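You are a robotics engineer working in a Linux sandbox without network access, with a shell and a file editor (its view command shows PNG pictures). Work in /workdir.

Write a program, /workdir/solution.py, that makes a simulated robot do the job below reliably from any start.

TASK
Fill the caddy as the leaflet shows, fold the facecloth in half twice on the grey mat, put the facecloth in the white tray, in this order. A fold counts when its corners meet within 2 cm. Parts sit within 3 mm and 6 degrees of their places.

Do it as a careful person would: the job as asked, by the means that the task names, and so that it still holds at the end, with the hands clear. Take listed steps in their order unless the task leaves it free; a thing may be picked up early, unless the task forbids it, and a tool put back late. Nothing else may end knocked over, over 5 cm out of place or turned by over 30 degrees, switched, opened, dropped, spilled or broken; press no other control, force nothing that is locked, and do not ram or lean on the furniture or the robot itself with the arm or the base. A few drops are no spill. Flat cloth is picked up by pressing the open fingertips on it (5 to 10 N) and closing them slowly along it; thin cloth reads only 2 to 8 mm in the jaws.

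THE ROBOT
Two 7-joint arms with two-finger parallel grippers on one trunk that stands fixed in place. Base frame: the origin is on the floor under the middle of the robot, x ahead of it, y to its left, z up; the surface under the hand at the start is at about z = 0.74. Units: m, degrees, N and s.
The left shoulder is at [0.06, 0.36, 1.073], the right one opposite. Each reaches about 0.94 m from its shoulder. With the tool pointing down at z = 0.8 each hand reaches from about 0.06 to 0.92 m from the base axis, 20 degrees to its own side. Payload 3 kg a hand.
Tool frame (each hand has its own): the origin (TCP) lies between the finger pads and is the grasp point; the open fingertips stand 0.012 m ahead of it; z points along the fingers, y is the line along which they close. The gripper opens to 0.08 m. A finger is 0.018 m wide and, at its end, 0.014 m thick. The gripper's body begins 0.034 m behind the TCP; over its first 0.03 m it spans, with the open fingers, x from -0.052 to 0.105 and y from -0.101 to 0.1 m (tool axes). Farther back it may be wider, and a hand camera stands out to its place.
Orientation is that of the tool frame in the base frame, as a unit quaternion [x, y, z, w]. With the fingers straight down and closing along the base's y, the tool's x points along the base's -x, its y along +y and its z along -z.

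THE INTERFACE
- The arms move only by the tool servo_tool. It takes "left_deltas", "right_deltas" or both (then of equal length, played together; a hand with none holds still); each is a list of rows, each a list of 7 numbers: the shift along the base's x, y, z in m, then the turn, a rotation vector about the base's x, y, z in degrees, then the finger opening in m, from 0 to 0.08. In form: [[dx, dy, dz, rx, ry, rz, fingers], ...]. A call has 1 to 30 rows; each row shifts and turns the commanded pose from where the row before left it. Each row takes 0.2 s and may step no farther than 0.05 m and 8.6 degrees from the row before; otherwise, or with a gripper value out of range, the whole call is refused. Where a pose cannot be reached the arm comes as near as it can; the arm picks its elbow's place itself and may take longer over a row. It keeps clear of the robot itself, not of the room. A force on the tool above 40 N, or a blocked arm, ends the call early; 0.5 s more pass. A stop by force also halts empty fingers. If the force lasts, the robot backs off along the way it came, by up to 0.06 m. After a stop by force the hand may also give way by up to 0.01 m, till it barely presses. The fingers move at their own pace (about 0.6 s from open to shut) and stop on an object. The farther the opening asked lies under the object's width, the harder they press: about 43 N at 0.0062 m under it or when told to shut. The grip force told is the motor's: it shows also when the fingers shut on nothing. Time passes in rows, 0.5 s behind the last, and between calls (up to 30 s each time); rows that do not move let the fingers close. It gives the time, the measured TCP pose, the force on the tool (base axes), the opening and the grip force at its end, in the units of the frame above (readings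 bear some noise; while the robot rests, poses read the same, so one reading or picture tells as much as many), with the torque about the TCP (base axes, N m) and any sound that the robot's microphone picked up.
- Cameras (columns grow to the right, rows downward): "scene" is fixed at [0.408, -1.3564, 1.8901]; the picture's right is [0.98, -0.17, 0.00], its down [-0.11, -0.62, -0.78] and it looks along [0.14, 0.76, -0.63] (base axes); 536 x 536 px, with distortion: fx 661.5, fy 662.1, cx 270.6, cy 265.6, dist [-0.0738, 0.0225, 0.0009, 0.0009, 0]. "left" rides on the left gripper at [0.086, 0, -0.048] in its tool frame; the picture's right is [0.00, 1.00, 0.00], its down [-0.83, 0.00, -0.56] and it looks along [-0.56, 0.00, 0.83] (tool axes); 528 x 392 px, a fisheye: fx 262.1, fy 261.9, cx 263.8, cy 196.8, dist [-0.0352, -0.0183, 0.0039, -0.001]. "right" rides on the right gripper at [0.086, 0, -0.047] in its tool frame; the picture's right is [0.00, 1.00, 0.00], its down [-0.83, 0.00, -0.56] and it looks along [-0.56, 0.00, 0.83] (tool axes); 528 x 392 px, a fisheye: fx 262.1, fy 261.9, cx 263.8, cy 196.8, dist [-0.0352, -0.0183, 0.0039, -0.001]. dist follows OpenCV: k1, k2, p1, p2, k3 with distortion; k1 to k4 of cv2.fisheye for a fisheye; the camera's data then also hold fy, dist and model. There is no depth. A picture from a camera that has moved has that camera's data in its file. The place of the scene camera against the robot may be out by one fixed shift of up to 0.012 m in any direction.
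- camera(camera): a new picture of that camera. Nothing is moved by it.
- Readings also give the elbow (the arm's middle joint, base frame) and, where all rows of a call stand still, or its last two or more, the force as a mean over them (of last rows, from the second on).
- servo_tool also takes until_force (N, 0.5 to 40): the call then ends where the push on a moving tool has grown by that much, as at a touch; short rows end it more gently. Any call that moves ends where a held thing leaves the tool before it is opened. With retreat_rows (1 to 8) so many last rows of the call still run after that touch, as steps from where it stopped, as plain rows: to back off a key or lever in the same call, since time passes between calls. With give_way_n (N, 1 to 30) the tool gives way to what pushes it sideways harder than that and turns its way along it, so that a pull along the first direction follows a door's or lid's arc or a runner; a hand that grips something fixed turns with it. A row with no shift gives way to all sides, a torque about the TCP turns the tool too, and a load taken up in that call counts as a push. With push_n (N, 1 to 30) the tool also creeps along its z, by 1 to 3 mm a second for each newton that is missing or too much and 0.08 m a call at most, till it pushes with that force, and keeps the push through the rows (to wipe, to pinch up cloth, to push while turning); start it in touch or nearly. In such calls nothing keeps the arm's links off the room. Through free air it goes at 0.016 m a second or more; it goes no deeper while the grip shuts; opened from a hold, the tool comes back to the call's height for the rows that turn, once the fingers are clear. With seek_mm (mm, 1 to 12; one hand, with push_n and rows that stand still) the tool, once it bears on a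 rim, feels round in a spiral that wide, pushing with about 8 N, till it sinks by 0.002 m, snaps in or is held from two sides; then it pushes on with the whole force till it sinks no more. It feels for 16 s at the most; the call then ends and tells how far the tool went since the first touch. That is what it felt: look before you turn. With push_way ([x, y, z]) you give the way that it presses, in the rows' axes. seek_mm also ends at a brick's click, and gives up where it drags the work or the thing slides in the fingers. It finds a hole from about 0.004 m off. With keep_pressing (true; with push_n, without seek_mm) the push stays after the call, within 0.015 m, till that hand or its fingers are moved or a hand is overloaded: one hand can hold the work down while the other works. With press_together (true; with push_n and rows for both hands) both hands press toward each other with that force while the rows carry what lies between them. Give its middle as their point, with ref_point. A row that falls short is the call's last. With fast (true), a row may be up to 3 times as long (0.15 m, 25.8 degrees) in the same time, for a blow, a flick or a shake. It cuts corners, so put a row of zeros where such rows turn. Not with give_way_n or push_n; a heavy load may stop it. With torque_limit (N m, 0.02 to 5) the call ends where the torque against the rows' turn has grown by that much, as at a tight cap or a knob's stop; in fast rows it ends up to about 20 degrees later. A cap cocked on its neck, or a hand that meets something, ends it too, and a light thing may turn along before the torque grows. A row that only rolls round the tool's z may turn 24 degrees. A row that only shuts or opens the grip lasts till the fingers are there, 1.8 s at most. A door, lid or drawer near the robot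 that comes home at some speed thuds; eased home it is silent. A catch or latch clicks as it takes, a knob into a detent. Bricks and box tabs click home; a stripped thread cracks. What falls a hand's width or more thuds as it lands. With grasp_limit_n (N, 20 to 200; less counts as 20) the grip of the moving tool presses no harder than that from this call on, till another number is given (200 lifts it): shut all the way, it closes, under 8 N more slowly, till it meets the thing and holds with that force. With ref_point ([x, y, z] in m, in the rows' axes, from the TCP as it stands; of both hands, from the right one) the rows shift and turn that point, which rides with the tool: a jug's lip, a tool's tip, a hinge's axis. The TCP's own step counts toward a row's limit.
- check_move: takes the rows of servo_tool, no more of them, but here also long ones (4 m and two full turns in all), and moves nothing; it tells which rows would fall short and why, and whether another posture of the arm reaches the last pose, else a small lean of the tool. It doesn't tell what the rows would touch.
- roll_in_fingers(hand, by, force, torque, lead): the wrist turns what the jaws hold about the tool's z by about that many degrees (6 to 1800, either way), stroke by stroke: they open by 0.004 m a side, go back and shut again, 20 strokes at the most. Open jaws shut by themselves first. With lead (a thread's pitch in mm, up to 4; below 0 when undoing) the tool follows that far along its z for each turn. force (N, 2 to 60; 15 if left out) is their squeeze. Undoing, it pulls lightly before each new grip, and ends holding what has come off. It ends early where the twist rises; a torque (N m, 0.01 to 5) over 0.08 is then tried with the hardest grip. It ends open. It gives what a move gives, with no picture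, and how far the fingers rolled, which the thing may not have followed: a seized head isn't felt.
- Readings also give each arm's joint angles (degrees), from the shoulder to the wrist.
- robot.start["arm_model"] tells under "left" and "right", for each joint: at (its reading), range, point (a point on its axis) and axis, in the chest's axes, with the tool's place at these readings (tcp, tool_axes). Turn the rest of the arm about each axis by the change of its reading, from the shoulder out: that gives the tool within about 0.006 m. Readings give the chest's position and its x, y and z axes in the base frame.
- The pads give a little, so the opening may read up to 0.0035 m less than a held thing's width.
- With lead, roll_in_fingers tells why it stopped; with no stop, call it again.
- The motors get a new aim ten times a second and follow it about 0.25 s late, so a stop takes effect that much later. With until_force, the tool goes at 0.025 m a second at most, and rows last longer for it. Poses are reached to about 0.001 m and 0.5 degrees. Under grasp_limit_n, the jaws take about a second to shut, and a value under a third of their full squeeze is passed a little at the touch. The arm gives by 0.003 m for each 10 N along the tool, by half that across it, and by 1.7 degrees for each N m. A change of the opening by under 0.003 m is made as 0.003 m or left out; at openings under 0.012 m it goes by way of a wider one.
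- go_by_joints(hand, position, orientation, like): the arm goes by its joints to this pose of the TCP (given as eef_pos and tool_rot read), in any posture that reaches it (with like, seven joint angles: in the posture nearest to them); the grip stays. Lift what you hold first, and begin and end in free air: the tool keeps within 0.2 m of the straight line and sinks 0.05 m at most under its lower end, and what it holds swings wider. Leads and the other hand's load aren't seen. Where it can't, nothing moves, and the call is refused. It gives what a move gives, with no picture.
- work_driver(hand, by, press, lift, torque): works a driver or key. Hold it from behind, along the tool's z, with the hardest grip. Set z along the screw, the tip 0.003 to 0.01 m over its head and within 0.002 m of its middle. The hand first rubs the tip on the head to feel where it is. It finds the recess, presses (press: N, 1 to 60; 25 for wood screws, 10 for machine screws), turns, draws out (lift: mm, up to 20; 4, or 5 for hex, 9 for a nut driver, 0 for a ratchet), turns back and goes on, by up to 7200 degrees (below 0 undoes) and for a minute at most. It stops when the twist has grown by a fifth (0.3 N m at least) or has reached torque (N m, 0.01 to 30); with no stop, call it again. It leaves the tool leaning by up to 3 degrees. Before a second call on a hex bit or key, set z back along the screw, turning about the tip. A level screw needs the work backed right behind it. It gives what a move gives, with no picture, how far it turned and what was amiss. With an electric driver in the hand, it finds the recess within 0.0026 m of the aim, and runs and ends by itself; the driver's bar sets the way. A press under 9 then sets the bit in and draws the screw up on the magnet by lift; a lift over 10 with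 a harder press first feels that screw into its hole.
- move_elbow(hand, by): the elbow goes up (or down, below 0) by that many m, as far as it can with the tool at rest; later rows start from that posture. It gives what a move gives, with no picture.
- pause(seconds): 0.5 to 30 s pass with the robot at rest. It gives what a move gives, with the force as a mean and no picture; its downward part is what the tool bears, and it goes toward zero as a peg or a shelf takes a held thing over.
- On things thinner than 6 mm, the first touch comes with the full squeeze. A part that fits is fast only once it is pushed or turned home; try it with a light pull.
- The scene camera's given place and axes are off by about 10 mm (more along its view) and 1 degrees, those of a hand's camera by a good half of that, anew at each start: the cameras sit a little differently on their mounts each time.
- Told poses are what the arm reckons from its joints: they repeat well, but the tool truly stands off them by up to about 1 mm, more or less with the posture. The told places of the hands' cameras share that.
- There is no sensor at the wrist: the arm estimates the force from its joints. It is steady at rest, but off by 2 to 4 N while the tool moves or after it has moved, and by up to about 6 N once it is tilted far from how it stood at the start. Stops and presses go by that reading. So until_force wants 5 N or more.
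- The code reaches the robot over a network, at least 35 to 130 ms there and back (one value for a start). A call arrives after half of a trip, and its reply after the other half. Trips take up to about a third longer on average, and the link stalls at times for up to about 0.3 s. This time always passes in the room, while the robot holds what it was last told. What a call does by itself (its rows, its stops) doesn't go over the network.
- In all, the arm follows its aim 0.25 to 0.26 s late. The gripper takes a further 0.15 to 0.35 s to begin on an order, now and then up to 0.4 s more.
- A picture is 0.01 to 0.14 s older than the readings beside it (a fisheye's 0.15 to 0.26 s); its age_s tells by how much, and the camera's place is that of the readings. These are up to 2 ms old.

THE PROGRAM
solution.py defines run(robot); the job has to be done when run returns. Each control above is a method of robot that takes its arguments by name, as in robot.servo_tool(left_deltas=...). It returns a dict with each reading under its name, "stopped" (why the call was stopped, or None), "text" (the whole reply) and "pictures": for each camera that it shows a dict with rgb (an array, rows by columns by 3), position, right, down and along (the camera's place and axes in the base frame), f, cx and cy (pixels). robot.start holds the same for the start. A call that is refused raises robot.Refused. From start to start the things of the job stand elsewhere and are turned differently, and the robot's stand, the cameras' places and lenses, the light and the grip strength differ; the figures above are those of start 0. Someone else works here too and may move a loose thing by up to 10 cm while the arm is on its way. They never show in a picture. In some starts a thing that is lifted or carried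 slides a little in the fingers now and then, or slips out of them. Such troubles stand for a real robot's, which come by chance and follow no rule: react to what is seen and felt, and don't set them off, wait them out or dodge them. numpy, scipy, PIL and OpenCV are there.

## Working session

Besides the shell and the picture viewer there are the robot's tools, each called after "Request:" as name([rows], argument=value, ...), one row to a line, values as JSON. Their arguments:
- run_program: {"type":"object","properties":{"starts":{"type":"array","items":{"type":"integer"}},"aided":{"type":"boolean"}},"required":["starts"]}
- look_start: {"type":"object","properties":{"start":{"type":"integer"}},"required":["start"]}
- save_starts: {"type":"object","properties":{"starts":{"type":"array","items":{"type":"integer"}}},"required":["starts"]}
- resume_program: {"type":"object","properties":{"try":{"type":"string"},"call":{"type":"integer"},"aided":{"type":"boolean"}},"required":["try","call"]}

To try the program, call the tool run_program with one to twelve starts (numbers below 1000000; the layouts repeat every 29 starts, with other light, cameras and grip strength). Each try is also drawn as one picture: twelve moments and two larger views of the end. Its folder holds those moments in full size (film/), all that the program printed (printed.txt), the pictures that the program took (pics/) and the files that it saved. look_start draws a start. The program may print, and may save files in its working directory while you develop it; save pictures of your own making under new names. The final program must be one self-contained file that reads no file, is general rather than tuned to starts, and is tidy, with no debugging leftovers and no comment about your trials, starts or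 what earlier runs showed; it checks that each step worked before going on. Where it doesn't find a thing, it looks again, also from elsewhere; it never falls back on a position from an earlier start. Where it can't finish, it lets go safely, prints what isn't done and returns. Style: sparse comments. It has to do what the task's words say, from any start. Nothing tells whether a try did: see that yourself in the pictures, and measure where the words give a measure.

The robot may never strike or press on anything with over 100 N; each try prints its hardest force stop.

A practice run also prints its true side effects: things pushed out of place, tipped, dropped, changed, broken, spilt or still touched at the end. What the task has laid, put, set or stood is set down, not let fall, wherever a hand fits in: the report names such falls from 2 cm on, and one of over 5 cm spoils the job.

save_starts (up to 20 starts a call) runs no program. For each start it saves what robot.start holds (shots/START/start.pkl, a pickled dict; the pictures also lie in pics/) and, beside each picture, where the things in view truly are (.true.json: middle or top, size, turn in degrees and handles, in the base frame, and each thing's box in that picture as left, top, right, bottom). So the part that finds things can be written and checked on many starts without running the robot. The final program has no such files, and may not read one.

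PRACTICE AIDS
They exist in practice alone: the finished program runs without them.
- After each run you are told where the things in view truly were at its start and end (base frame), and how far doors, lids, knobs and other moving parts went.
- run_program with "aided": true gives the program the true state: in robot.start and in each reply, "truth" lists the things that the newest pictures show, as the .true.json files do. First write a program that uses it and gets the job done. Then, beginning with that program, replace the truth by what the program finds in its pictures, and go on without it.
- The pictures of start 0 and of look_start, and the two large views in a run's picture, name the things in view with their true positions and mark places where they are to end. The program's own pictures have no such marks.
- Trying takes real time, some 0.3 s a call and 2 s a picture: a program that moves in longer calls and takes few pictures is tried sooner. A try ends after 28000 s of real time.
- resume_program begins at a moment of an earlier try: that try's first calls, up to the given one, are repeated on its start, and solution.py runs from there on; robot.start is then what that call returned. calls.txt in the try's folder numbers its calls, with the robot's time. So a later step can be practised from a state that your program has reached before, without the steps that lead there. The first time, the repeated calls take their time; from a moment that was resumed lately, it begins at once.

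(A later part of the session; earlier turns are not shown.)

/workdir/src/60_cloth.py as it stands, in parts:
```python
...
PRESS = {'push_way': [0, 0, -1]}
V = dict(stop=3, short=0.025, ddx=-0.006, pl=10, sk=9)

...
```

```bash
cd /workdir; cat src/50_caddy.py src/55_outline.py; cat sd.py
```

```text
ORDER = ('bottle', 'jar', 'tub', 'block', 'lid', 'brush', 'dropper', 'bowl')
# Where round the aim a part is tried, should it meet the rim of its pocket.
PROBES = [np.zeros(2), *0.001 * heading([60, 180, 300]).T, *0.0015 * heading([0, 90, 180, 270]).T]


class Grasp:
    """A thing in the fingers of a hand."""

    def __init__(self, bench, hand, thing, grip, planned):
        self.bench, self.arms, self.hand, self.thing, self.width = bench, bench.arms, hand, thing, grip[1]
        self.arms.go(hand, opening=0, rest=4, grasp_limit_n=20 if thing.name == 'block' else 40)
        self.arms.go(hand, rest=3)
        self.opening = self.arms.opening(hand)
        p, q = self.arms.pose(hand)
        closing = q.apply([0, 1, 0])
        thing.p = thing.p + closing * ((p - planned) @ closing)
        self.note()

    def note(self):
        p, q = self.arms.pose(self.hand)
        self.offset, self.turn = q.inv().apply(self.thing.p - p), q.inv() * self.thing.q

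    def holds(self):
        opening = self.arms.opening(self.hand)
        return max(self.width - 0.012, self.opening - 0.004, 0.006) < opening < self.width + 0.005

    def move(self, waypoints, **options):
        """Move the hand; raises if the thing is lost. Gives why the move ended early, or None."""
        why = self.arms.move({self.hand: waypoints}, **options)
        p, q = self.arms.pose(self.hand)
        self.thing.p, self.thing.q = p + q.apply(self.offset), q * self.turn
        if not self.holds():
            raise Trouble(f'the {self.thing.name} slipped out')
        return why

    def measure(self, view):
        """See how far to one side of the pads the thing sits."""
        guess, axes = self.thing.copy(), spin(yaw_of(self.hand, view.tool[1]))
        fit(guess, [view], (0.001, 0, 0, 0, 0, 0), (3, 2), self.bench.others(guess.name), axes=axes)
        trace('measure', guess.name, guess.support, (guess.p - self.thing.p) * 1000)
        if guess.support > 0.6:
            self.thing.take_pose(guess)
            self.note()

    def clear_height(self, p, q):
        """The lowest height at which the hand and its load pass over everything on the way to a pose."""
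        (p0, q0), others = self.arms.aim[self.hand], self.bench.others(self.thing.name)
        load = np.vstack([hand_points(self.width), self.turn.apply(self.thing.corners[::3]) + self.offset])
        count, way = turning(self.hand, q0, q, 16)
        swept = np.vstack([turn.apply(load) + at(p0 + (p - p0) * k / count, 0) for k, turn in enumerate(way)])
        height = max(p0[2] + 0.015, p[2], TABLE + 0.025 - swept[:, 2].min())
        while gap(swept + height * UP, others).min() < 0.02 and height < 0.96:
            height += 0.01
        return height

    def carry(self, foot, q):
        """Bring the thing's foot to a point, with the hand at an attitude."""
        p, now = foot - q.apply(self.offset), self.arms.aim[self.hand][0]
        height = self.clear_height(p, q)
        trace('carry', self.thing.name, (height - p[2] + foot[2]) * 1000)
        why = self.move([(at(now, height), None, None), (at(p, height), q, None)], step=0.025)
        why = why or self.move([(p, None, None)], step=0.015, rest=2)
        if why:
            raise Trouble(why)

    def line_up(self, foot, yaw):
        thing, (aim, q), p = self.thing, self.arms.aim[self.hand], self.arms.pose(self.hand)[0]
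        turn = spin(wrap(yaw - thing.yaw, thing.period) if thing.period else 0)
        self.move([(foot + turn.apply(p - thing.p) + 0.7 * (aim - p), turn * q, None)], step=0.005, rest=1)

    def lower(self, by):
        """Go down till the thing bears on something; gives whether it does."""
        down = self.arms.aim[self.hand][0] - by * UP
        return bool(self.move([(down, None, None)], step=0.002, rest=1, until_force=7))

    def let_go(self):
        self.arms.go(self.hand, opening=self.width + 0.009, rest=4)
        self.arms.shift(self.hand, 0.055 * UP, step=0.012, rest=1)

    def set_down(self, goal, q):
        self.carry(goal.p + 0.02 * UP, q)
        self.lower(0.035)
        self.let_go()
        self.thing.p, self.thing.q = at(self.thing.p, goal.p[2]), spin(self.thing.yaw)


class Filler:
    """Puts the parts into the caddy."""

    def __init__(self, bench):
        self.bench, self.arms, self.grasp = bench, bench.arms, None

    def approach(self, hand, pose, grip, height):
        now = self.arms.aim[hand][0]
        self.arms.travel({hand: [(at(now, max(now[2], CRUISE)), None, None),
                                 (at(pose.p, CRUISE), pose.q, grip[1] + 0.024)]})
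        self.arms.travel({hand: [(at(pose.p, height), None, None)]}, step=0.02, rest=2)

    def close(self, hand, thing, grip, p):
        self.grasp = Grasp(self.bench, hand, thing, grip, p)
        if not self.grasp.holds():
            raise Trouble(f'the {thing.name} was missed')

    def take(self, hand, thing, goal):
        """Grip a standing thing; gives the hand's attitude for standing it at the goal."""
        arms, bench = self.arms, self.bench
        grip, pose, put, _ = plan_transfer(hand, thing, [goal], bench.others(thing.name), bench.back_edge())
        trace('plan', thing.name, grip, pose.room, put.room)
        planned, hover = thing.copy(), thing.p[2] + thing.height + 0.028
        self.approach(hand, pose, grip, hover)
        view = arms.look(hand)
        if not bench.is_there(thing, view) or np.linalg.norm(thing.p - planned.p) > 0.012:
            raise Trouble(f'the {thing.name} has moved')
        if bench.neighbours_moved(view, thing):
            return self.take(hand, thing, goal)
        turn = spin(wrap(thing.yaw - planned.yaw, thing.period) if thing.period else 0)
        p = thing.p + turn.apply(pose.p - planned.p)
        arms.travel({hand: [(at(p, hover), turn * pose.q, None)]})
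        arms.travel({hand: [(p, None, None)]}, step=0.005, rest=1, until_force=9)
        self.close(hand, thing, grip, p)
        return put.q

    def free_spots(self, hand, thing, tilt=0):
        """The thing as it would rest, at a tilt, at the roomiest places on the table."""
        bench = self.bench
        places = grid((bench.mat.p[0] - 0.13, -0.55), (0.8, 0.62), 0.04)
        places[:, 2] += PLY * bench.over_cloth(places)
        room = gap(places + 0.01 * UP, bench.others(thing.name)).clip(None, 0.14)
        on_hem = ~bench.over_cloth(places) & (abs(places - bench.mat.p)[:, :2] < 0.22).all(1)
        merit = room - 0.1 * np.linalg.norm(places - thing.p, axis=1) - on_hem - (places[:, 1] * SIDE[hand] < -0.05)
        merit -= 0.06 * bench.over_cloth(places)
        lean = Rot.from_euler('x', tilt, degrees=True)
        rise = -lean.apply(thing.corners)[:, 2].min() if tilt else 0
        return [Thing(thing.name, p + rise * UP, spin(yaw) * lean) for p in places[np.argsort(-merit)[:9:3]]
                for yaw in (range(0, 360, 60) if tilt else (0, 45) if thing.period else (0,))]

    def stand_up(self, hand, thing):
        """Pick up a thing that leans, lies or rests on another; stand it on the table or, failing that, lay it there."""
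        bench = self.bench
        for tilt in (0, 55 if thing.name == 'lid' else 90):
            grip, pose, put, goal = plan_transfer(hand, thing, self.free_spots(hand, thing, tilt),
                                                  bench.others(thing.name), bench.back_edge())
            trace('stand_up', thing.name, thing.middle * 1000, thing.tilt, tilt, grip, pose.room, put.room, pose.merit, put.merit, goal.p * 1000, pose.q.apply(UP), put.q.apply(UP))
            if min(pose.room, put.room) > -0.003 and min(pose.merit, put.merit) > -0.2:
                break
        else:
            raise Trouble(f'there is no room to take the {thing.name}')
        self.approach(hand, pose, grip, pose.p[2] + 0.04)
        self.arms.go(hand, pose.p, step=0.004, rest=1, until_force=7)
        self.close(hand, thing, grip, pose.p)
        self.grasp.set_down(goal, put.q)
        bench.found.discard(thing.name)

    def seat(self, thing, q):
        """Bring the held thing into its place in the caddy and let go."""
        bench, grasp = self.bench, self.grasp
        aimed = seat_of(thing.name, bench.caddy)
        depth = aimed.sunk
        grasp.carry(aimed.p + (depth + 0.018) * UP, q)
        view = self.arms.look('left')
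        grasp.measure(view)
        if not bench.track_caddy([view]) or np.linalg.norm(seat_of(thing.name, bench.caddy).p - aimed.p) > 0.008:
            raise Trouble('the caddy has moved')
        goal = seat_of(thing.name, bench.caddy)
        for attempt, offset in enumerate(PROBES):
            grasp.line_up(goal.p + (*offset, depth + (0.004 if attempt else 0.012)), goal.yaw)
            grasp.lower(thing.p[2] - goal.p[2] + 0.003)
            trace('down', thing.name, attempt, (thing.p - goal.p) * 1000, wrap(thing.yaw - goal.yaw, 90))
            if 0.002 < thing.p[2] - goal.p[2] < depth + 0.002 and grasp.width > 0.02 and attempt % 4 == 0:
                grasp.move([(None, None, None)], rest=1, push_n=8, seek_mm=4, push_way=[0, 0, -1])
                trace('seek', thing.name, (thing.p - goal.p) * 1000)
            rise = thing.p[2] - goal.p[2]
            if rise < 0.002:
                if thing.name == 'jar':
                    self.draw_near()
                grasp.let_go()
                return
            if rise > depth + 0.003 or (attempt and rise < depth - 0.003):
                break
            grasp.move([(self.arms.aim['left'][0] + (depth + 0.004 - rise) * UP, None, None)], step=0.004)
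        raise Trouble(f'the {thing.name} does not go into its place')

    def draw_near(self):
        """Slide the caddy closer by the seated jar, if the brush's pocket is out of an upright hand's reach."""
        bench = self.bench
        short = -spare_reach('left', seat_of('brush', bench.caddy).p + 0.026 * UP, attitude())
        if short > 0.005:
            room = gap(np.vstack([thing.points() for thing in bench.others('caddy', 'jar', *bench.seated)]),
                       [bench.caddy]).min()
            by = np.array([-min(short + 0.012, room - 0.004, 0.04), 0, 0]).clip(None, 0)
            trace('pull', short, room, by * 1000)
            self.grasp.move([(self.arms.aim['left'][0] + by, None, None)], step=0.004, rest=1)
            bench.caddy.p = bench.caddy.p + by

    def recover(self, hand, thing):
        """After trouble: stand a held thing on the table, get clear, and take nothing about it for granted."""
        grasp, bench = self.grasp, self.bench
        if grasp and grasp.holds():
            try:
                grasp.move([(self.arms.aim[hand][0] + 0.03 * UP, None, None)], step=0.01, rest=1)
                if hand == 'left':
                    bench.track_caddy([self.arms.look(hand)])
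                upright = Rot.from_rotvec(np.cross(thing.q.apply(UP), UP)) * self.arms.aim[hand][1]
                grasp.set_down(self.free_spots(hand, thing)[0], upright)
            except Trouble:
                self.arms.go(hand, at(self.arms.aim[hand][0], TABLE + 0.02), step=0.004, until_force=7)
        if self.arms.asked[hand] == 0:
            self.arms.go(hand, opening=grasp.width + 0.009, rest=4)
        bench.found.discard(thing.name)

    def work(self, hand, thing, done, step):
        """Repeat a step on a thing until it is done, finding the thing and standing it up as needed."""
        for _ in range(24):
            known = thing.name in self.bench.found
            if known and done(thing):
                return
            self.grasp = None
            if self.arms.is_twisted(hand):
                self.bench.park(hand)
            try:
                if not known:
                    self.bench.find(hand, thing)
                elif thing.tilt > 1 or thing.p[2] > TABLE + PLY + 0.001:
                    self.stand_up(hand, thing)
                else:
                    step(thing)
            except Trouble as trouble:
                trace('TROUBLE', trouble)
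                self.recover(hand, thing)
        raise Trouble(f'the {thing.name} could not be put in its place')

    def put_in(self, thing):
        bench = self.bench
        self.seat(thing, self.take('left', thing, seat_of(thing.name, bench.caddy)))
        views = [self.arms.look('left')]
        thing.take_pose(seat_of(thing.name, bench.caddy))
        if not (bench.track_caddy(views) and bench.is_seated(thing, views)):
            raise Trouble(f'the {thing.name} is not seen in its place')

    def pass_on(self, thing):
        """Set a thing down on the cloth, where both hands reach."""
        x, y, _ = self.bench.mat.p
        goal = Thing(thing.name, (x - 0.05, np.clip(0, y - 0.06, y + 0.07), TABLE + PLY))
        q = self.take('right', thing, goal)
        self.grasp.set_down(goal, q)

    def fill(self):
        bench = self.bench
        for name in ORDER:
            thing = bench.things[name]
            if name == 'lid':
                bench.park('left')
                self.work('right', thing, lambda lid: spare_reach('left', lid.p + 0.03 * UP, attitude()) > 0,
                          self.pass_on)
                bench.park('right')
            self.work('left', thing, lambda part: part.sunk > 0, self.put_in)
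            bench.seated.append(name)


class Patch:
    """The outline of the cloth from above: its corners near left, near right, far right and far left."""

    def __init__(self, corners):
        self.corners = np.array(corners, float)
        near_left, near_right, far_right, far_left = self.corners
        self.middle = self.corners.mean(0)
        self.ends = {'left': (near_left + far_left) / 2, 'right': (near_right + far_right) / 2}
        ahead, across = (far_left + far_right - near_left - near_right) / 2, self.ends['left'] - self.ends['right']
        self.size = np.linalg.norm([ahead, across], axis=1)
        self.yaw = bearing(ahead + across[::-1] * [1, -1])
        self.ahead, self.left = heading(self.yaw), heading(self.yaw + 90)
        self.sides = np.linalg.norm(self.corners - np.roll(self.corners, 1, axis=0), axis=1)


def cloth_seen(view, points, z):
    """For points on a level: how surely a view shows cloth there, and whether it shows them at all."""
    uv = view.project(np.concatenate([points, np.full(points.shape[:-1] + (1,), z)], -1))
    return sample(view.share['cloth'] + view.share['violet'], uv), sample(view.clear, uv, cv2.INTER_NEAREST) > 0


def rough_patch(views, centre, z):
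    """The box round the largest stretch of cloth near a point, or None."""
    steps = np.arange(-0.32, 0.32, 0.004)
    points = np.stack(np.meshgrid(steps, steps), -1) + centre[:2]
    shares, seen = np.array([cloth_seen(view, points, z) for view in views]).swapaxes(0, 1)
    mask = ((shares * seen).sum(0) > 0.5 * seen.sum(0)).astype(np.uint8)
    count, labels, stats, _ = cv2.connectedComponentsWithStats(cv2.morphologyEx(mask, cv2.MORPH_OPEN, np.ones((5, 5))))
    if count < 2 or stats[1:, -1].max() < 500:
        return None
    middle, size, turn = cv2.minAreaRect(points[labels == 1 + stats[1:, -1].argmax()].astype(np.float32))
    corners = cv2.boxPoints((middle, size, turn))
    return Patch(corners[np.argsort((bearing((corners - middle).T) - 90) % 360)])


def corner_seen(view, guess, outward, z):
    """The tip of the cloth's outline near a point, or None if the view doesn't show one there."""
    steps = np.arange(-0.022, 0.022, 0.0005)
    for _ in range(3):
        points = np.stack(np.meshgrid(steps, steps), -1) + guess
        share, seen = cloth_seen(view, points, z)
        cloth = points[cv2.morphologyEx((share > 0.5).astype(np.uint8), cv2.MORPH_OPEN, np.ones((3, 3))) > 0]
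        if len(cloth) < 250:
            guess = guess - 0.015 * outward
            continue
        guess, before = cloth[np.argsort(cloth @ outward)[-200:]].mean(0) + 0.0035 * outward, guess
        if np.linalg.norm(guess - before) < 0.008:
            return guess if seen.mean() > 0.95 else None
    return None


def traced_patch(patch, views, z):
    """The outline with each corner where the nearest of the views shows it, and how many corners were seen."""
    corners, count = patch.corners.copy(), 0
    for k, guess in enumerate(patch.corners):
        for view in sorted(views, key=lambda view: np.linalg.norm(view.tool[0][:2] - guess)):
            tip = corner_seen(view, guess, heading(patch.yaw + 135 + 90 * k), z)
            if tip is not None:
                corners[k], count = tip, count + 1
                break
    return Patch(corners), count
import glob,sys,re,numpy as np
# corners in the frame of the stack: x from the open side to the first fold, y from the spine to the open end; relative to the bottom corner c3
for r in sys.argv[1:]:
  for d in sorted(glob.glob(f'runs/{int(r):03d}_*'),key=lambda d:int(d.split('start')[1])):
    o=d.split('start')[1]
    for l in open(d+'/out.txt'):
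        w=l.split()
        if len(w)<2: continue
        if w[1]=='VAR': o+=' '+w[2].replace(':0.',':.').replace('-0.','-.').strip('{}')
        if w[1]=='outline': P=np.array(eval(l[l.index('[['):l.index(']]')+2])); tray=l[l.index('IN')+3:].split(']')[0].strip('[ ').split() if ' IN ' in l else None
        if w[1]=='%%' and w[2] in ('over','clamp') :
            c=np.array(eval(l[l.index('[['):l.index(']]')+2]))
            if w[2]=="over": o+=" OV(%d,%d)"%(c[1][1]-c[2][1],c[2][0]-c[1][0])
            else: o+=' op%s'%w[-4]
        if w[1]=='##' and w[2]!='0':
            c=np.array(eval(l[l.index('[['):l.index(']]')+2]))
            if w[2]=='1': o+=' L%d,%d R%d,%d'%(*(c[0]-c[3]),*(c[1]-c[2]))
            else:
                k=np.argmin(np.linalg.norm(P-c.mean(0),axis=1)); e=P[k-1]-P[k]+P[k-2]-P[k-3]; a=np.arctan2(e[1],e[0])
                R=np.array([[np.cos(a),-np.sin(a)],[np.sin(a),np.cos(a)]]); m=np.round((c-c[3])@R).astype(int)
                o+=('\n    TRAY(%s)'%','.join(str(round(float(x))) for x in tray) if tray else '')+' =(%d,%d)(%d,%d)(%d,%d)M%.0f t%s'%(*m[0],*m[1],*m[2],max(np.linalg.norm(a-b) for a in c for b in c),w[-2][3:].ljust(2,'0'))
        if (w[1]=='TROUBLE' ) or 'Error' in l or 'Trouble:' in l or 'Refused' in l or w[1]=='short': o+=' !!'+l.strip()[-60:]
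    print(o[:560])
```

```bash
cd /workdir; python3 sd.py 092; python3 sd.py 091; python3 sd.py 090
```

```text
290  L-12,5 R-7,5 L4,11 R2,8 op5.5 =(-11,4)(-6,6)(1,-4)M14 t74 =(-10,7)(-5,12)(-1,6)M13 t67 op9.9
    TRAY(-4,-1) =(-6,8)(3,4)(6,-10)M22 t75
291  !!162.7 TROUBLE the lid has moved !!w the measured one [-0.3, 22.0, 8.4, 133.7, -8.0, 24.7, 7.9] !!186.0 TROUBLE the lid slipped out !!254.6 TROUBLE the lid does not go into its place !!the measured one [-6.1, 23.0, 15.9, 127.7, -12.3, 30.7, 6.0] !!344.7 TROUBLE the dropper slipped out L-12,3 R-5,4 L3,11 R1,5 op4.9 =(-11,3)(-6,11)(-4,1)M13 t73 =(-11,7)(-5,16)(-3,7)M17 t72 op9.1
    TRAY(1,1) =(-8,8)(3,8)(4,-2)M16 t73
292  !! the measured one [-5.2, 12.6, -3.5, 132.4, 1.1, 40.1, -4.3] !!308.9 TROUBLE the bowl slipped out L-10,3 R-4,4 L3,10 R0,4 op4.9 =(-10,3)(-4,7)(-2,-2)M10 t74 =(-10,6)(-3,13)(-2,4)M14 t70 op9.2
    TRAY(-2,2) =(-4,12)(9,9)(9,-5)M22 t74
296  L-13,3 R-5,2 L2,13 R1,4 op5.0 =(-13,4)(-7,7)(-4,-4)M13 t73 =(-12,5)(-7,10)(-6,2)M13 t69 op10.1
    TRAY(-1,1) =(-8,4)(0,4)(2,-9)M16 t72
298  !!104.3 TROUBLE the tub has moved !!140.4 TROUBLE the tub is not seen in its place !!294.5 TROUBLE the brush does not go into its place L-15,3 R-6,3 L2,14 R1,6 op5.2 =(-14,3)(-9,8)(-5,-4)M14 t76 =(-13,6)(-9,11)(-6,2)M14 t70 op9.8
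    TRAY(-2,3) =(-9,6)(-1,5)(3,-10)M20 t72
300  !!190.6 TROUBLE the block does not go into its place L-13,4 R-6,3 L4,12 R1,6 op5.3 =(-13,5)(-7,6)(-4,-5)M14 t72 =(-11,6)(-6,11)(-4,3)M13 t68 op9.8
    TRAY(-2,1) =(-7,8)(3,6)(4,-8)M20 t74
302  L-13,4 R-3,3 L3,13 R0,3 op5.0 =(-12,4)(-6,12)(-5,2)M14 t72 =(-11,4)(-7,13)(-7,2)M15 t71 op9.0
    TRAY(-2,0) =(-9,5)(0,8)(0,-5)M13 t74
304  !!252.2 TROUBLE the brush is not seen in its place L-13,4 R-5,2 L3,11 R0,6 op4.8 =(-11,3)(-6,8)(-3,-3)M11 t74 =(-11,6)(-5,14)(-1,3)M15 t70 op8.8
    TRAY(-3,4) =(-7,10)(5,6)(7,-7)M21 t74
313  !!241.7 TROUBLE the brush has moved L-13,3 R-6,4 L3,12 R0,6 op5.2 =(-12,3)(-6,11)(-3,0)M13 t75 =(-12,4)(-8,12)(-5,1)M14 t73 op9.6
    TRAY(2,0) =(-8,5)(-3,7)(2,-9)M17 t81
339  !!105.9 TROUBLE the tub has moved L-13,3 R-6,3 L3,14 R2,7 op4.9 =(-13,3)(-4,17)(0,8)M17 t75 =(-13,5)(-4,18)(0,11)M18 t72 op8.7
    TRAY(2,0) =(-9,6)(5,17)(7,5)M17 t75
294  L-13,2 R-4,3 L2,12 R1,4 op4.9 !!.2] 93.487 None [20.8, 79.9, -13.2, 26.7, 13.4, 73.6, -78.9] =(-13,4)(-11,13)(-10,5)M17 t73 =(-12,4)(-11,13)(-10,3)M17 t71 op8.9
    TRAY(2,1) =(-8,5)(-4,8)(-2,-5)M13 t74
298  !!104.4 TROUBLE the tub has moved L-15,4 R-7,3 L3,15 R4,7 op5.0 !!6.9] 0.562 None [18.9, 81.5, 23.0, 25.6, -24.0, 74.6, -61.8] !!403.0 TROUBLE the arm fell short !!428.4 TROUBLE final the facecloth was not found
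301  L-12,4 R-4,3 L3,11 R1,4 op5.3 =(-11,4)(-9,13)(-7,3)M16 t72 =(-11,5)(-10,12)(-8,2)M16 t71 op9.2
    TRAY(8,6) =(-11,5)(-8,6)(-7,-7)M14 t79
304  L-13,3 R-5,3 L3,12 R2,6 L3,13 R0,6 op4.8 =(-13,4)(-8,15)(-3,7)M17 t75 =(-12,4)(-9,16)(-4,5)M18 t72 op7.3 !!] 9.086 None [36.9, 36.1, -20.4, 105.0, -164.2, -33.1, 98.2] !!493.8 TROUBLE the arm fell short !!] 9.907 None [37.6, 34.5, -21.0, 106.2, -164.3, -32.6, 98.1] !!] 0.457 None [32.9, 46.8, -15.9, 92.3, -164.8, -33.1, 100.5] !!] 90.76 None [33.5, 45.0, -16.5, 93.8, -164.7, -32.7, 100.3] !! 32.282 None [33.8, 43.5, -16.9, 95.0, -164.6, -32.7, 100.0] !! 150.329 None [34.0, 42.0, -17.2, 96.1, -164.5, -32.6, 99.8] !! 90.848 None [35.1, 40.3, -18.1, 97
307  L-13,4 R-7,4 L3,12 R3,7 op4.9 !!1.9] 0.401 None [15.8, 84.0, 21.7, 24.8, -22.9, 73.2, -66.3] =(-12,4)(-8,10)(-6,1)M13 t72 =(-12,4)(-10,11)(-7,0)M15 t72 op9.2
    TRAY(0,4) =(-11,4)(-8,5)(-6,-7)M12 t81
310  !!232.4 TROUBLE the lid does not go into its place !!297.5 TROUBLE the brush slipped out !! measured one [-20.9, 59.7, 25.1, 63.5, -23.8, 51.8, -178.3] !!328.9 TROUBLE the brush slipped out !!345.4 TROUBLE there is no room to take the brush !!  9.9] 77.0 None [-2.4, 73.5, 8.7, 25.4, -11.6, 85.5, -98.1] !!373.5 TROUBLE the arm fell short !!as the tool got [8.1, 36.6, -2.5, 111.8, -14.6, 48.2, -27.9] !!459.8 TROUBLE the brush does not go into its place !! the measured one [-7.8, 21.8, -8.8, 120.2, 5.3, 38.3, -5.6] !!560.6 TROUBLE the bowl slipped out 
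312  L-14,3 R-6,3 L3,14 R2,6 L3,13 R1,6 op4.9 =(-14,4)(-11,17)(-6,8)M20 t72 =(-13,4)(-12,17)(-8,6)M21 t70 op7.3
    TRAY(4,-4) =(-11,6)(-8,15)(-4,5)M17 t77
313  !!164.1 TROUBLE the lid has moved !!194.7 TROUBLE the lid was not found !!253.4 TROUBLE the lid has moved !! 95.1] 17.981 None [-47.1, 65.4, -3.9, 29.0, 2.8, 82.4, 9.6] !!296.0 TROUBLE the arm fell short !!306.5 TROUBLE there is no room to take the lid !!08.5] 20.274 None [-58.3, 64.6, -5.8, 28.2, 5.1, 86.3, -0.6] !!362.7 TROUBLE the arm fell short !!373.4 TROUBLE there is no room to take the lid !!409.6 TROUBLE the lid was not found !!5.3] 19.542 None [-68.6, 65.7, -5.4, 26.6, 5.1, 86.2, -10.1] !!457.6 TROUBLE the arm fell short !!468.4 TROUBLE the
288 lo:.032 L-13,4 R-8,4 L3,12 R3,8 op4.6 =(-13,4)(-7,17)(-1,7)M18 t72 =(-12,4)(-6,16)(-2,6)M17 t72 op6.1 !!196.8 TROUBLE not all layers of the facecloth were caught
289 lo:.022 !!<run_path>.Trouble: the facecloth could not be taken
293  L-12,3 R-5,3 L3,13 R2,5 L3,12 R2,5 op5.4 =(-12,4)(-8,8)(-5,-2)M12 t73 =(-11,4)(-8,8)(-6,-3)M12 t71 =(-11,5)(-9,10)(-6,-1)M13 t71 op10.2
    TRAY(6,-8) =(-8,5)(-1,5)(-1,-9)M16 t74
295  L-11,4 R-4,5 L3,10 R1,4 op5.2 =(-10,4)(-7,11)(-4,3)M13 t71 =(-9,5)(-7,11)(-4,1)M13 t71 =(-10,5)(-8,12)(-6,2)M14 t71 op9.1
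    TRAY(10,-4) =(-6,5)(0,5)(1,-7)M14 t73
297 pl:40 L-14,3 R-2,2 L2,13 R1,3 L3,13 R0,4 op5.1 =(-13,3)(-9,9)(-6,-1)M13 t73 =(-13,5)(-8,12)(-5,1)M14 t71 =(-13,6)(-9,13)(-6,2)M16 t71 op9.6
    TRAY(2,-8) =(-12,5)(-7,2)(-6,-12)M18 t81
299 pl:40 L-13,3 R-4,3 L2,12 R1,4 L3,11 R0,4 op5.3 =(-12,4)(-7,7)(-5,-6)M13 t73 =(-12,6)(-6,9)(-3,-3)M13 t68 op9.2
    TRAY(5,-7) =(-11,5)(-5,2)(-2,-13)M20 t82
306 cy:.04 L-12,3 R-6,4 L-1,12 R2,7 L0,12 R1,7 L0,12 R1,8 L1,12 R2,7 !! TROUBLE the facecloth could not be slid to the table's edge
309 cy:.04,pl:40 L-12,4 R-4,5 L3,11 R3,6 op4.9 =(-12,4)(-12,11)(-8,2)M16 t74 =(-11,5)(-12,9)(-8,0)M15 t73 =(-11,5)(-13,10)(-9,0)M16 t69 op9.2
    TRAY(5,-11) =(-9,4)(-7,1)(-5,-10)M15 t84
314 pl:0 L-12,2 R-4,3 L2,11 R1,4 op5.0 =(-11,3)(-7,7)(-4,-3)M11 t72 =(-10,3)(-8,9)(-6,-2)M11 t71 =(-10,4)(-8,9)(-7,-2)M12 t70 op9.3
    TRAY(14,-7) =(-8,5)(-1,8)(0,-5)M13 t74
315 l1:55 L-13,3 R-3,1 L2,13 R0,4 op5.0 =(-13,3)(-9,14)(-7,4)M16 t72 =(-11,2)(-10,12)(-8,2)M16 t71 =(-12,3)(-9,14)(-8,2)M17 t71 op8.8
    TRAY(8,-5) =(-10,4)(-6,10)(-6,-3)M13 t73
```

```bash
cd /workdir; sed -i 's/V = dict(stop=3, short=0.025, ddx=-0.006, pl=10, sk=9)/V = dict(stop=3, short=0.023, ddx=-0.002, pl=10, sk=9)/' src/60_cloth.py
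cat src/10_shapes.py src/20_vision.py src/25_search.py
```

```text
"""Fill the manicure caddy, fold the facecloth twice on the mat and lay it in the tray."""
import contextlib
from typing import NamedTuple

import cv2
import numpy as np
from scipy.optimize import least_squares
from scipy.spatial.transform import Rotation as Rot

TABLE = 0.74
HANDS = ('left', 'right')
SIDE = {'left': 1, 'right': -1}
UP = np.array([0.0, 0.0, 1.0])

# Mean and spread of log(R/G), log(B/G) and log brightness, relative to the table top.
COLOURS = {
    'pink': ((0.0, 0.0, -0.15), (0.04, 0.04, 0.45)),
    'white': ((-0.13, -0.03, 0.0), (0.04, 0.045, 0.45)),
    'grey': ((-0.19, 0.045, -0.6), (0.045, 0.04, 0.35)),
    'cloth': ((0.02, 0.33, -0.7), (0.05, 0.08, 0.45)),
    'violet': ((0.12, 0.56, -0.6), (0.07, 0.09, 0.6)),
    'blue': ((-0.48, 0.31, -0.55), (0.14, 0.08, 0.45)),
    'teal': ((-0.58, -0.05, -0.8), (0.16, 0.07, 0.6)),
    'wood': ((0.06, -0.39, -0.55), (0.05, 0.08, 0.5)),
    'yellow': ((0.04, -0.8, -0.6), (0.06, 0.2, 0.45)),
    'red': ((0.5, -0.39, -0.95), (0.08, 0.1, 0.45)),
    'amber': ((0.29, -0.28, -1.25), (0.08, 0.16, 0.35)),
    'black': ((-0.1, -0.03, -1.8), (0.12, 0.1, 0.4)),
}

# Pockets in the caddy's frame: u, v, size, depth (mm).
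POCKETS = {
    'bottle': (-85, 32, 30.7, 12), 'jar': (-22, 30, 50.8, 12), 'block': (40, 32, (25.8, 25.8), 16),
    'tub': (88, 32, 36.7, 12), 'bowl': (-75, -34, 46.4, 9), 'dropper': (-10, -36, 25.7, 12),
    'brush': (62, -34, (70.9, 25), 6),
}

# Convex pieces from the foot up: surface, z0, z1, size and, if it tapers, size at z1 (mm; a pair is a box).
SHAPES = {
    'bottle': [('blue', 1.1, 18.5, 29.9), ('white', 18.5, 45.3, 29.9), ('blue', 45.3, 55.4, 29.9),
               ('blue', 55.4, 62.6, 29.9, 19.2), ('white', 62.6, 83.6, 19.2), ('white', 83.6, 85.5, 19.2, 16)],
    'jar': [('glass', 0.2, 49.7, 49.7), ('cotton', 3, 31.7, 41.1), ('light', 31.7, 31.7, 41.1)],
    'block': [('violet', 0.8, 84.1, (25, 25)), ('top', 84.1, 84.1, (25, 25))],
    'tub': [('yellow', 0.7, 15.4, 36), ('white', 15.4, 37.4, 36.6), ('yellow', 37.4, 39.8, 36),
            ('white', 39.8, 50.6, 37.2), ('top', 50.6, 50.6, 37.2)],
    'bowl': [('glaze', 2.9, 14.3, 44.8), ('glaze', 14.3, 33.5, 44.8, 56), ('teal', 33.5, 33.5, 56),
             ('top', 35.5, 35.5, 52.3)],
    'dropper': [('amber', 2.3, 15.1, 25.3), ('label', 15.1, 35.1, 25.3), ('amber', 35.1, 43.8, 25.5, 15.5),
                ('black', 43.8, 53.6, 15.5), ('black', 53.6, 68.3, 9.4)],
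    'brush': [('red', 0.5, 12.3, (69.7, 23.4)), ('tufts', 12.3, 24, (64, 19))],
    'lid': [('wood', 0, 6.9, 43), ('wood', 6.9, 12.7, 51.8), ('top', 12.7, 12.7, 51.8), ('wood', 12.7, 25.7, 13.9),
            ('top', 25.7, 25.7, 13.9)],
    'caddy': [('wood', 1.8, 23.1, (235.2, 134.7))]
    + [('dark', 23.1, 23.1, size, size, (u, v)) for u, v, size, _ in POCKETS.values()],
    'mat': [('grey', 0, 0, (339.4, 359.1, 15))],
    'tray': [('white', 0, 28, (197, 197, 12), (200, 200, 12))],
}


def unit(v):
    return np.asarray(v, float) / np.linalg.norm(v)


def at(p, z):
    return np.array([p[0], p[1], z])


def spin(degrees):
    return Rot.from_euler('z', degrees, degrees=True)


def heading(degrees):
    return np.array([np.cos(np.radians(degrees)), np.sin(np.radians(degrees))])


def bearing(v):
    return np.degrees(np.arctan2(v[1], v[0]))


def wrap(angle, period=360):
    return (angle + period / 2) % period - period / 2


def section(size):
    """Outline of a circle, a box or a box with rounded corners, in mm."""
    if np.isscalar(size):
        return heading(np.arange(0, 360, 7.5)).T * size / 2
    radius = size[2] if len(size) > 2 else 0
    half = np.array(size[:2]) / 2 - radius
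    arcs = [half * sign + radius * heading(90 * k + np.linspace(0, 90, 5 if radius else 1)).T
            for k, sign in enumerate([(1, 1), (-1, 1), (-1, -1), (1, -1)])]
    return np.vstack(arcs)


class Piece:
    def __init__(self, surface, z0, z1, size0, size1=None, middle=(0, 0)):
        self.surface = surface
        self.rings = np.array([np.c_[section(s) + middle, np.full(len(section(s)), z)]
                               for s, z in ((size0, z0), (size1 or size0, z1))]) / 1000


class Thing:
    """A rigid thing: its pieces, the middle of its foot, its attitude and how deep it is sunk in a pocket."""

    def __init__(self, name, p=(0, 0, TABLE), q=None, sunk=0.0):
        self.name, self.sunk = name, sunk
        self.pieces = [Piece(*row) for row in SHAPES[name]]
        self.p = np.array(p, float)
        self.q = Rot.identity() if q is None else q
        self.corners = np.vstack([piece.rings.reshape(-1, 3) for piece in self.pieces])
        self.height = self.corners[:, 2].max()
        self.radius = np.hypot(*self.corners[:, :2].T).max()
        size = SHAPES[name][0][3]
        self.period = 0 if np.isscalar(size) else 90 if size[0] == size[1] else 180
        self.support = 0.0

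    def world(self, points):
        return points @ self.q.as_matrix().T + self.p

    def copy(self):
        return Thing(self.name, self.p, self.q, self.sunk)

    def exposed(self, piece):
        """The corners of a piece above the pocket's rim, with more points along long edges, which a lens bends."""
        rings = np.maximum(piece.rings, [-1, -1, self.sunk])
        following = np.roll(rings, -1, axis=1)
        count = int(np.linalg.norm(following - rings, axis=2).max() / 0.015) + 1
        return np.vstack([(rings + (following - rings) * k / count).reshape(-1, 3) for k in range(count)])

    def points(self):
        return self.world(self.corners)

    def place(self, middle, q):
        self.p, self.q = middle - q.apply(UP) * self.height / 2, q

    def take_pose(self, other):
        self.p, self.q, self.sunk, self.support = other.p, other.q, other.sunk, other.support

    @property
    def middle(self):
        return self.p + self.q.apply(UP) * self.height / 2

    @property
    def yaw(self):
        return bearing(self.q.apply([1, 0, 0]))

    @property
    def tilt(self):
        return np.degrees(np.arccos(np.clip(self.q.apply(UP)[2], -1, 1)))


# How far a fit may move a thing: shifts (m) along and turns (degrees) about three axes.
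ON_TABLE = (0.02, 0.02, 0, 0, 0, 15)
FREE = (0.01, 0.01, 0.01, 15, 15, 15)


def log_colour(rgb):
    logs = np.log(rgb + 4)
    return np.stack([logs[..., 0] - logs[..., 1], logs[..., 2] - logs[..., 1], logs.mean(-1)], -1)


def sample(image, uv, how=cv2.INTER_LINEAR):
    flat = uv.reshape(-1, 2).astype(np.float32)
    count = len(flat)
    maps = np.resize(flat, (-(-max(count, 1) // 1024), 1024, 2))
    out = cv2.remap(image, maps, None, how)
    return out.reshape(-1, *image.shape[2:])[:count].reshape(uv.shape[:-1] + image.shape[2:])


def box_corners(x, y, z):
    return np.array([[a, b, c] for a in x for b in y for c in z], float)


def finger_corners(opening, side):
    half = opening / 2
    tip = box_corners((-0.012, 0.012), (half - 0.001, half + 0.016), (-0.01, 0.013))
    root = box_corners((-0.013, 0.013), (half + 0.004, half + 0.028), (-0.034, -0.008))
    return np.vstack([tip, root]) * [1, side, 1]


class Eye:
    """A hand camera: the error of its mount and the colour in which it sees the table."""

    def __init__(self):
        self.error = np.zeros(6)
        self.table = None

    def set(self, error, views):
        self.error = np.array(error, float)
        for view in views:
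            view.aim()


class View:
    """One fisheye picture."""

    def __init__(self, picture, eye, tool, opening):
        self.picture, self.eye, self.tool, self.opening = picture, eye, tool, opening
        self.rgb = picture['rgb'].astype(np.float32)
        left, _, right = np.linalg.svd(np.array([picture[k] for k in ('right', 'down', 'along')]).T)
        self.told_axes = left @ right
        self.aim()
        if eye.table is None:
            eye.table = self.table_colour()
        colour = log_colour(cv2.GaussianBlur(self.rgb, (0, 0), 0.7)) - eye.table
        odds = {name: np.exp(-0.5 * (((colour - mean) / spread) ** 2).sum(-1).clip(0, 60)).astype(np.float32)
                for name, (mean, spread) in COLOURS.items()}
        total = sum(odds.values()) + 1e-6
        self.share = {name: value / total for name, value in odds.items()}
        self.share.update(dict.fromkeys(('light', 'tufts', 'dark'), self.share['white']))
        self.share['grey'] += self.share['white']

    def aim(self):
        self.axes = self.told_axes @ Rot.from_rotvec(self.eye.error[3:]).as_matrix()
        self.p = np.array(self.picture['position']) + self.told_axes @ self.eye.error[:3]
        self.known_clear = None

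    def project(self, points):
        q = (points - self.p) @ self.axes
        k = self.picture['dist']
        r = np.hypot(q[..., 0], q[..., 1]) + 1e-12
        t = np.minimum(np.arctan2(r, q[..., 2]), 1.6)
        t2 = t * t
        scale = t * (1 + t2 * (k[0] + t2 * (k[1] + t2 * (k[2] + t2 * k[3])))) / r
        return np.stack([self.picture['f'] * scale * q[..., 0] + self.picture['cx'],
                         self.picture['fy'] * scale * q[..., 1] + self.picture['cy']], -1)

    def table_colour(self):
        x, y = np.meshgrid(np.arange(0.56, 0.88, 0.004), np.arange(-0.3, 0.3, 0.004) + self.p[1])
        rgb = sample(cv2.GaussianBlur(self.rgb, (0, 0), 1.5), self.project(np.stack([x, y, 0 * x + TABLE], -1)))
        colour = log_colour(rgb.reshape(-1, 3))
        reddish = (colour[:, 0] > 0.07) & (abs(colour[:, 1]) < 0.16) & (colour[:, 2] > 4.3)
        return np.median(colour[reddish] if reddish.any() else colour, 0)

    def fill(self, canvas, points, value):
        hull = cv2.convexHull(self.project(points).astype(np.float32))
        cv2.fillConvexPoly(canvas, np.round(hull * 16).astype(np.int32), value, shift=4)

    @property
    def clear(self):
        if self.known_clear is None:
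            self.known_clear = self.clear_part()
        return self.known_clear

    def clear_part(self):
        """Pixels within the lens that the gripper doesn't hide."""
        rows, columns = np.indices(self.rgb.shape[:2])
        inside = np.hypot(columns - self.picture['cx'], rows - self.picture['cy']) < 0.95 * self.picture['f']
        clear = (inside & (rows > 2) & (rows < 0.88 * len(rows))).astype(np.uint8)
        for side in (1, -1):
            self.fill(clear, self.tool[0] + self.tool[1].apply(finger_corners(self.opening, side)), 0)
        return clear

    def paint(self, things):
        """Number of the piece seen at each pixel, and the list of pieces with their things."""
        canvas = np.zeros(self.clear.shape, np.uint8)
        pieces = [(None, None)]
        for thing in sorted(things, key=lambda t: (t.radius < 0.1, -np.linalg.norm((t.p - self.p)[:2]))):
            for piece in thing.pieces:
                self.fill(canvas, thing.world(thing.exposed(piece)), len(pieces))
                pieces.append((thing, piece))
        return canvas, pieces

    def shows(self, thing, others):
        """Whether most of a thing would be in sight."""
        canvas, pieces = self.paint([thing, *others])
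        seen = np.array([owner is thing for owner, _ in pieces])[canvas] & (self.clear > 0)
        return seen.sum() > max(0.8 * (self.paint([thing])[0] > 0).sum(), 300)

    def contour(self, thing, piece):
        """Points along the outline of a piece: in its own frame, in the picture, and their outward normals."""
        points = thing.exposed(piece)
        uv = self.project(thing.world(points))
        corners = points[cv2.convexHull(uv.astype(np.float32), returnPoints=False)[:, 0]]
        corners = np.vstack([corners, corners[:1]])
        outline = self.project(thing.world(corners))
        along = np.r_[0, np.cumsum(np.linalg.norm(np.diff(outline, axis=0), axis=1))]
        steps = np.arange(1, along[-1] - 1, max(3, along[-1] / 150))
        before, local, after = (np.stack([np.interp(steps + d, along, c) for c in corners.T], -1) for d in (-1, 0, 1))
        a, b, c = (self.project(thing.world(points)) for points in (before, local, after))
        length = np.linalg.norm(c - a, axis=1)
        normal = (c - a)[:, ::-1] * [1, -1] / (length[:, None] + 1e-9)
        smooth = length > 0.95 * (np.linalg.norm(b - a, axis=1) + np.linalg.norm(c - b, axis=1))
        return local[smooth], b[smooth], normal[smooth]

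    def edges(self, thing, scene, reach):
        """Edges found near the outline of a thing: its points, where they are seen, normals, number sought."""
        canvas, pieces = scene
        surfaces = np.array([piece.surface if piece else '' for _, piece in pieces])
        found, sought = [], 0
        for number, (owner, piece) in enumerate(pieces):
            if owner is not thing or piece.surface in ('tufts', 'cotton') or (
                    reach > 3 and piece.surface not in self.share):
                continue
            local, uv, normal = self.contour(thing, piece)
            inner, outer = (sample(canvas, uv + d * normal, cv2.INTER_NEAREST) for d in (-1.5, 2))
            keep = (inner == number) & (outer != number)
            keep &= (surfaces[outer] != piece.surface) | ((reach <= 3) & (outer < number - 1))
            for d in (-3, 3):
                keep &= sample(self.clear, uv + d * normal, cv2.INTER_NEAREST) > 0
            if keep.any():
                local, uv, normal = local[keep], uv[keep], normal[keep]
                offset, good = self.step_along(uv, normal, piece.surface, reach)
                found.append(np.c_[local, uv + normal * offset[:, None], normal][good])
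                sought += len(uv)
        found = np.vstack(found) if found else np.zeros((0, 7))
        return found[:, :3], found[:, 3:5], found[:, 5:7], sought

    def step_along(self, uv, normal, surface, reach):
        """Distance along each normal to an edge, and whether it is a clear one. From afar, colours tell which."""
        s = np.arange(-reach - 4, reach + 4.1, 0.5)
        lines = uv[:, None] + normal[:, None] * s[:, None]
        across = normal[:, None, ::-1] * [1, -1]
        rgb = sum(sample(self.rgb, lines + d * across, cv2.INTER_CUBIC) for d in (-1, 0, 1)) / 3
        slope = np.linalg.norm(rgb[:, 5:-9] - rgb[:, 9:-5], axis=-1) / np.sqrt(rgb[:, 7:-7].mean(-1).clip(0) + 20)
        merit = slope[:, 1:-1] * (slope[:, 1:-1] >= slope[:, :-2]) * (slope[:, 1:-1] >= slope[:, 2:])
        if reach > 3 and surface == 'dark':
            level = np.log(rgb.mean(-1).clip(1))
            merit *= (level[:, 11:-5] - level[:, 5:-11] > 0.08) * sample(self.share['wood'], lines[:, 13:-3])
        elif reach > 3:
            level = sample(self.share[surface], lines)
            merit *= level[:, 3:-13] - level[:, 13:-3] > 0.4
        rows = np.arange(len(uv))
        best = (merit * (1 - 0.5 * (s[8:-8] / reach) ** 2)).argmax(1)
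        a, b, c = (slope[rows, best + d] for d in (0, 1, 2))
        return s[best + 8] + 0.25 * (a - c) / np.minimum(a - 2 * b + c, -1e-6), merit[rows, best] > 0.6


def support(thing, views, others=()):
    """The share of a thing's visible outline that lies on edges."""
    hits = sought = 0
    for view in views:
        pixels = np.clip(0.18 / np.linalg.norm(thing.middle - view.p), 1, 2)
        local, uv, normal, count = view.edges(thing, view.paint([thing, *others]), 2 if pixels < 1.3 else 3)
        hits += (abs(((view.project(thing.world(local)) - uv) * normal).sum(1)) < pixels).sum()
        sought += count
    return hits / max(sought, 25)


def fit(thing, views, slack, reaches=(6, 3, 2), others=(), eye=None, axes=Rot.identity()):
    """Move a thing (and an eye's mount) until its outline lies on the edges seen."""
    scale = np.r_[slack[:3], np.radians(slack[3:]), np.repeat([0.01, 0.015], 3) * (eye is not None)]
    free = np.flatnonzero(scale)
    middle, q, mount = thing.middle, thing.q, eye.error if eye else None

    def apply(x):
        change = np.zeros(12)
        change[free] = x * scale[free]
        thing.place(middle + axes.apply(change[:3]), Rot.from_rotvec(axes.apply(change[3:6])) * q)
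        if eye:
            eye.set(mount + change[6:], views)

    def residuals(x):
        apply(x)
        return np.concatenate([((view.project(thing.world(local)) - uv) * normal).sum(1)
                               for view, (local, uv, normal, _) in zip(views, matches)] + [x])

    def slopes(x):
        here = residuals(x)
        return np.stack([(residuals(x + d) - here) / 1e-4 for d in np.eye(len(x)) * 1e-4], 1)

    x = np.zeros(len(free))
    for reach in reaches:
        matches = [view.edges(thing, view.paint([thing, *others]), reach) for view in views]
        x = least_squares(residuals, x, slopes, loss='cauchy', f_scale=reach / 4, xtol=1e-3, ftol=1e-4, max_nfev=15).x
        apply(x)
    thing.support = support(thing, views, others)
    return thing.support


def probes(thing):
    """Points on a thing's coloured faces and, with a negative weight, just beside it."""
    rows = []
    pieces = [piece for piece in thing.pieces if piece.surface in (*COLOURS, 'light', 'tufts')]
    widths = [np.ptp(piece.rings[1, :, 0]) for piece in pieces]
    count = 16 if thing.radius > 0.1 else 8
    for k, piece in enumerate(pieces):
        low, high = (spaced(ring, count) for ring in piece.rings)
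        outward = high * [1, 1, 0] / np.linalg.norm(high[:, :2], axis=1)[:, None]
        if high[0, 2] - low[0, 2] > 0.005:
            rows += [(piece.surface, p * [0.9, 0.9, 1], n, 1) for p, n in zip((low + high) / 2, outward)]
        if max(widths[k + 1:], default=0) < widths[k] / 2:
            inset = min(0.012, np.linalg.norm(high[:, :2], axis=1).min() / 4)
            rows += [(piece.surface, p - n * inset, UP, 1) for p, n in zip(high, outward)]
            if widths[k] > 0.55 * max(widths):
                rows += [(piece.surface, p + n * 0.012, UP, -0.6) for p, n in zip(high, outward)]
    return rows


def spaced(ring, count):
    ring = np.vstack([ring, ring[:1]])
    along = np.r_[0, np.cumsum(np.linalg.norm(np.diff(ring, axis=0), axis=1))]
    return np.stack([np.interp(np.arange(count) * along[-1] / count, along, c) for c in ring.T], -1)


def likeness(thing, views, places, q):
    """How well the colours seen agree with the thing being at each of the places, in one attitude or one each."""
    sums = {}
    turn = q.as_matrix()
    for surface, point, normal, sign in probes(thing):
        points = places + turn @ point
        total = sums.setdefault(surface, np.full((2, len(places)), [[0.05], [0.5]]))
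        for view in views:
            ray = view.p - points
            uv = view.project(points)
            weight = ((ray * (turn @ normal)).sum(1) / np.linalg.norm(ray, axis=1)).clip(0)
            weight *= sample(view.clear, uv, cv2.INTER_NEAREST)
            share = sample(view.share[surface], uv)
            if surface == 'grey':
                share += sample(view.share['cloth'], uv)
            total += [sign * weight * share, weight * (sign > 0)]
    return np.exp(np.mean([np.log((a / b).clip(0) + 0.1) for a, b in sums.values()], 0)) - 0.1


def grid(low, high, step, z=TABLE):
    x, y = np.meshgrid(np.arange(low[0], high[0], step), np.arange(low[1], high[1], step))
    return np.c_[x.ravel(), y.ravel(), np.full(x.size, z)]


def search(thing, views, places, step, yaws=None):
    """Stand the thing at the best of the places and yaws; gives its likeness there."""
    yaws = np.arange(0, thing.period or 1, 22.5) if yaws is None else np.array(yaws)
    for _ in range(2):
        scores = np.array([likeness(thing, views, places, spin(yaw)) for yaw in yaws])
        k, i = np.unravel_index(scores.argmax(), scores.shape)
        thing.p, thing.q = places[i], spin(yaws[k])
        places = grid(thing.p - 1.5 * step, thing.p + 1.6 * step, step / 3, thing.p[2])
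        yaws = yaws[k] + (np.arange(-20, 21, 5) if len(yaws) > 1 else np.zeros(1))
    return scores.max()


def standing(thing, views, places, step, others=(), yaws=None):
    """The best fit of a thing that stands upright at one of the places."""
    fits = [Thing(thing.name)]
    for _ in range(6):
        guess = Thing(thing.name)
        if not len(places) or search(guess, views, places, step, yaws) < 0.25:
            break
        for turn in (0, 22, 45, -22) if thing.name == 'block' else (0,):
            fits.append(Thing(thing.name, guess.p, spin(turn) * guess.q))
            fit(fits[-1], views, ON_TABLE, (8, 5, 3, 2), others)
        if max(result.support for result in fits) > 0.7:
            break
        places = places[np.linalg.norm(places - guess.p, axis=1) > 0.025]
    return max(fits, key=lambda result: result.support)


def fallen(thing, views, centre, reach, allowed, others, guesses):
    """The best fit of a thing in any attitude near a point."""
    random, count = np.random.default_rng(0), 30000
    middles = at(centre, TABLE + 0.04) + random.uniform(-1, 1, (count, 3)) * [reach, reach, 0.032]
    turns = Rot.from_quat(random.normal(size=(count, 4)))
    for spread in (1, 0.6, 0.35, 0.2, 0.1, 0):
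        places = middles - turns.apply(UP) * thing.height / 2
        scores = likeness(thing, views, places, turns) * (gap(middles, others) > 0) * allowed(middles)
        best = np.argsort(-scores)[:100]
        pick = np.repeat(best, 30)
        middles = middles[pick] + random.normal(size=(len(pick), 3)) * 0.012 * spread
        found = [Thing(thing.name, places[i], turns[i]) for i in best[::12] if scores[i] > 0.25]
        turns = Rot.from_rotvec(random.normal(size=(len(pick), 3)) * 0.45 * spread) * turns[pick]
    fits = [*found, *guesses]
    for guess in fits:
        for reaches in ((10, 6, 4), (5, 3, 3, 2)):
            fit(guess, views, FREE, reaches, others)
    return max([thing.copy(), *fits], key=lambda result: result.support)


def calibrate(eye, views, target, places, yaws, turns):
    """Find the target, and from its outline in several views the error of the camera's mount."""
    guesses = []
    for along in (0, -0.014, 0.014):
        eye.set([0, 0, along, 0, 0, 0], views)
        guesses.append((search(target, views[:3], places, 0.014, yaws), eye.error, target.copy()))
    _, error, guess = max(guesses, key=lambda result: result[0])
    fits = []
    for turn in turns:
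        eye.set(error, views)
        turned = Thing(target.name, guess.p, spin(turn) * guess.q)
        fits.append((fit(turned, views, ON_TABLE, (18, 12, 7, 4, 2, 2), eye=eye), eye.error, turned))
    _, error, best = max(fits, key=lambda result: result[0])
    target.take_pose(best)
    eye.set(error, views)
```

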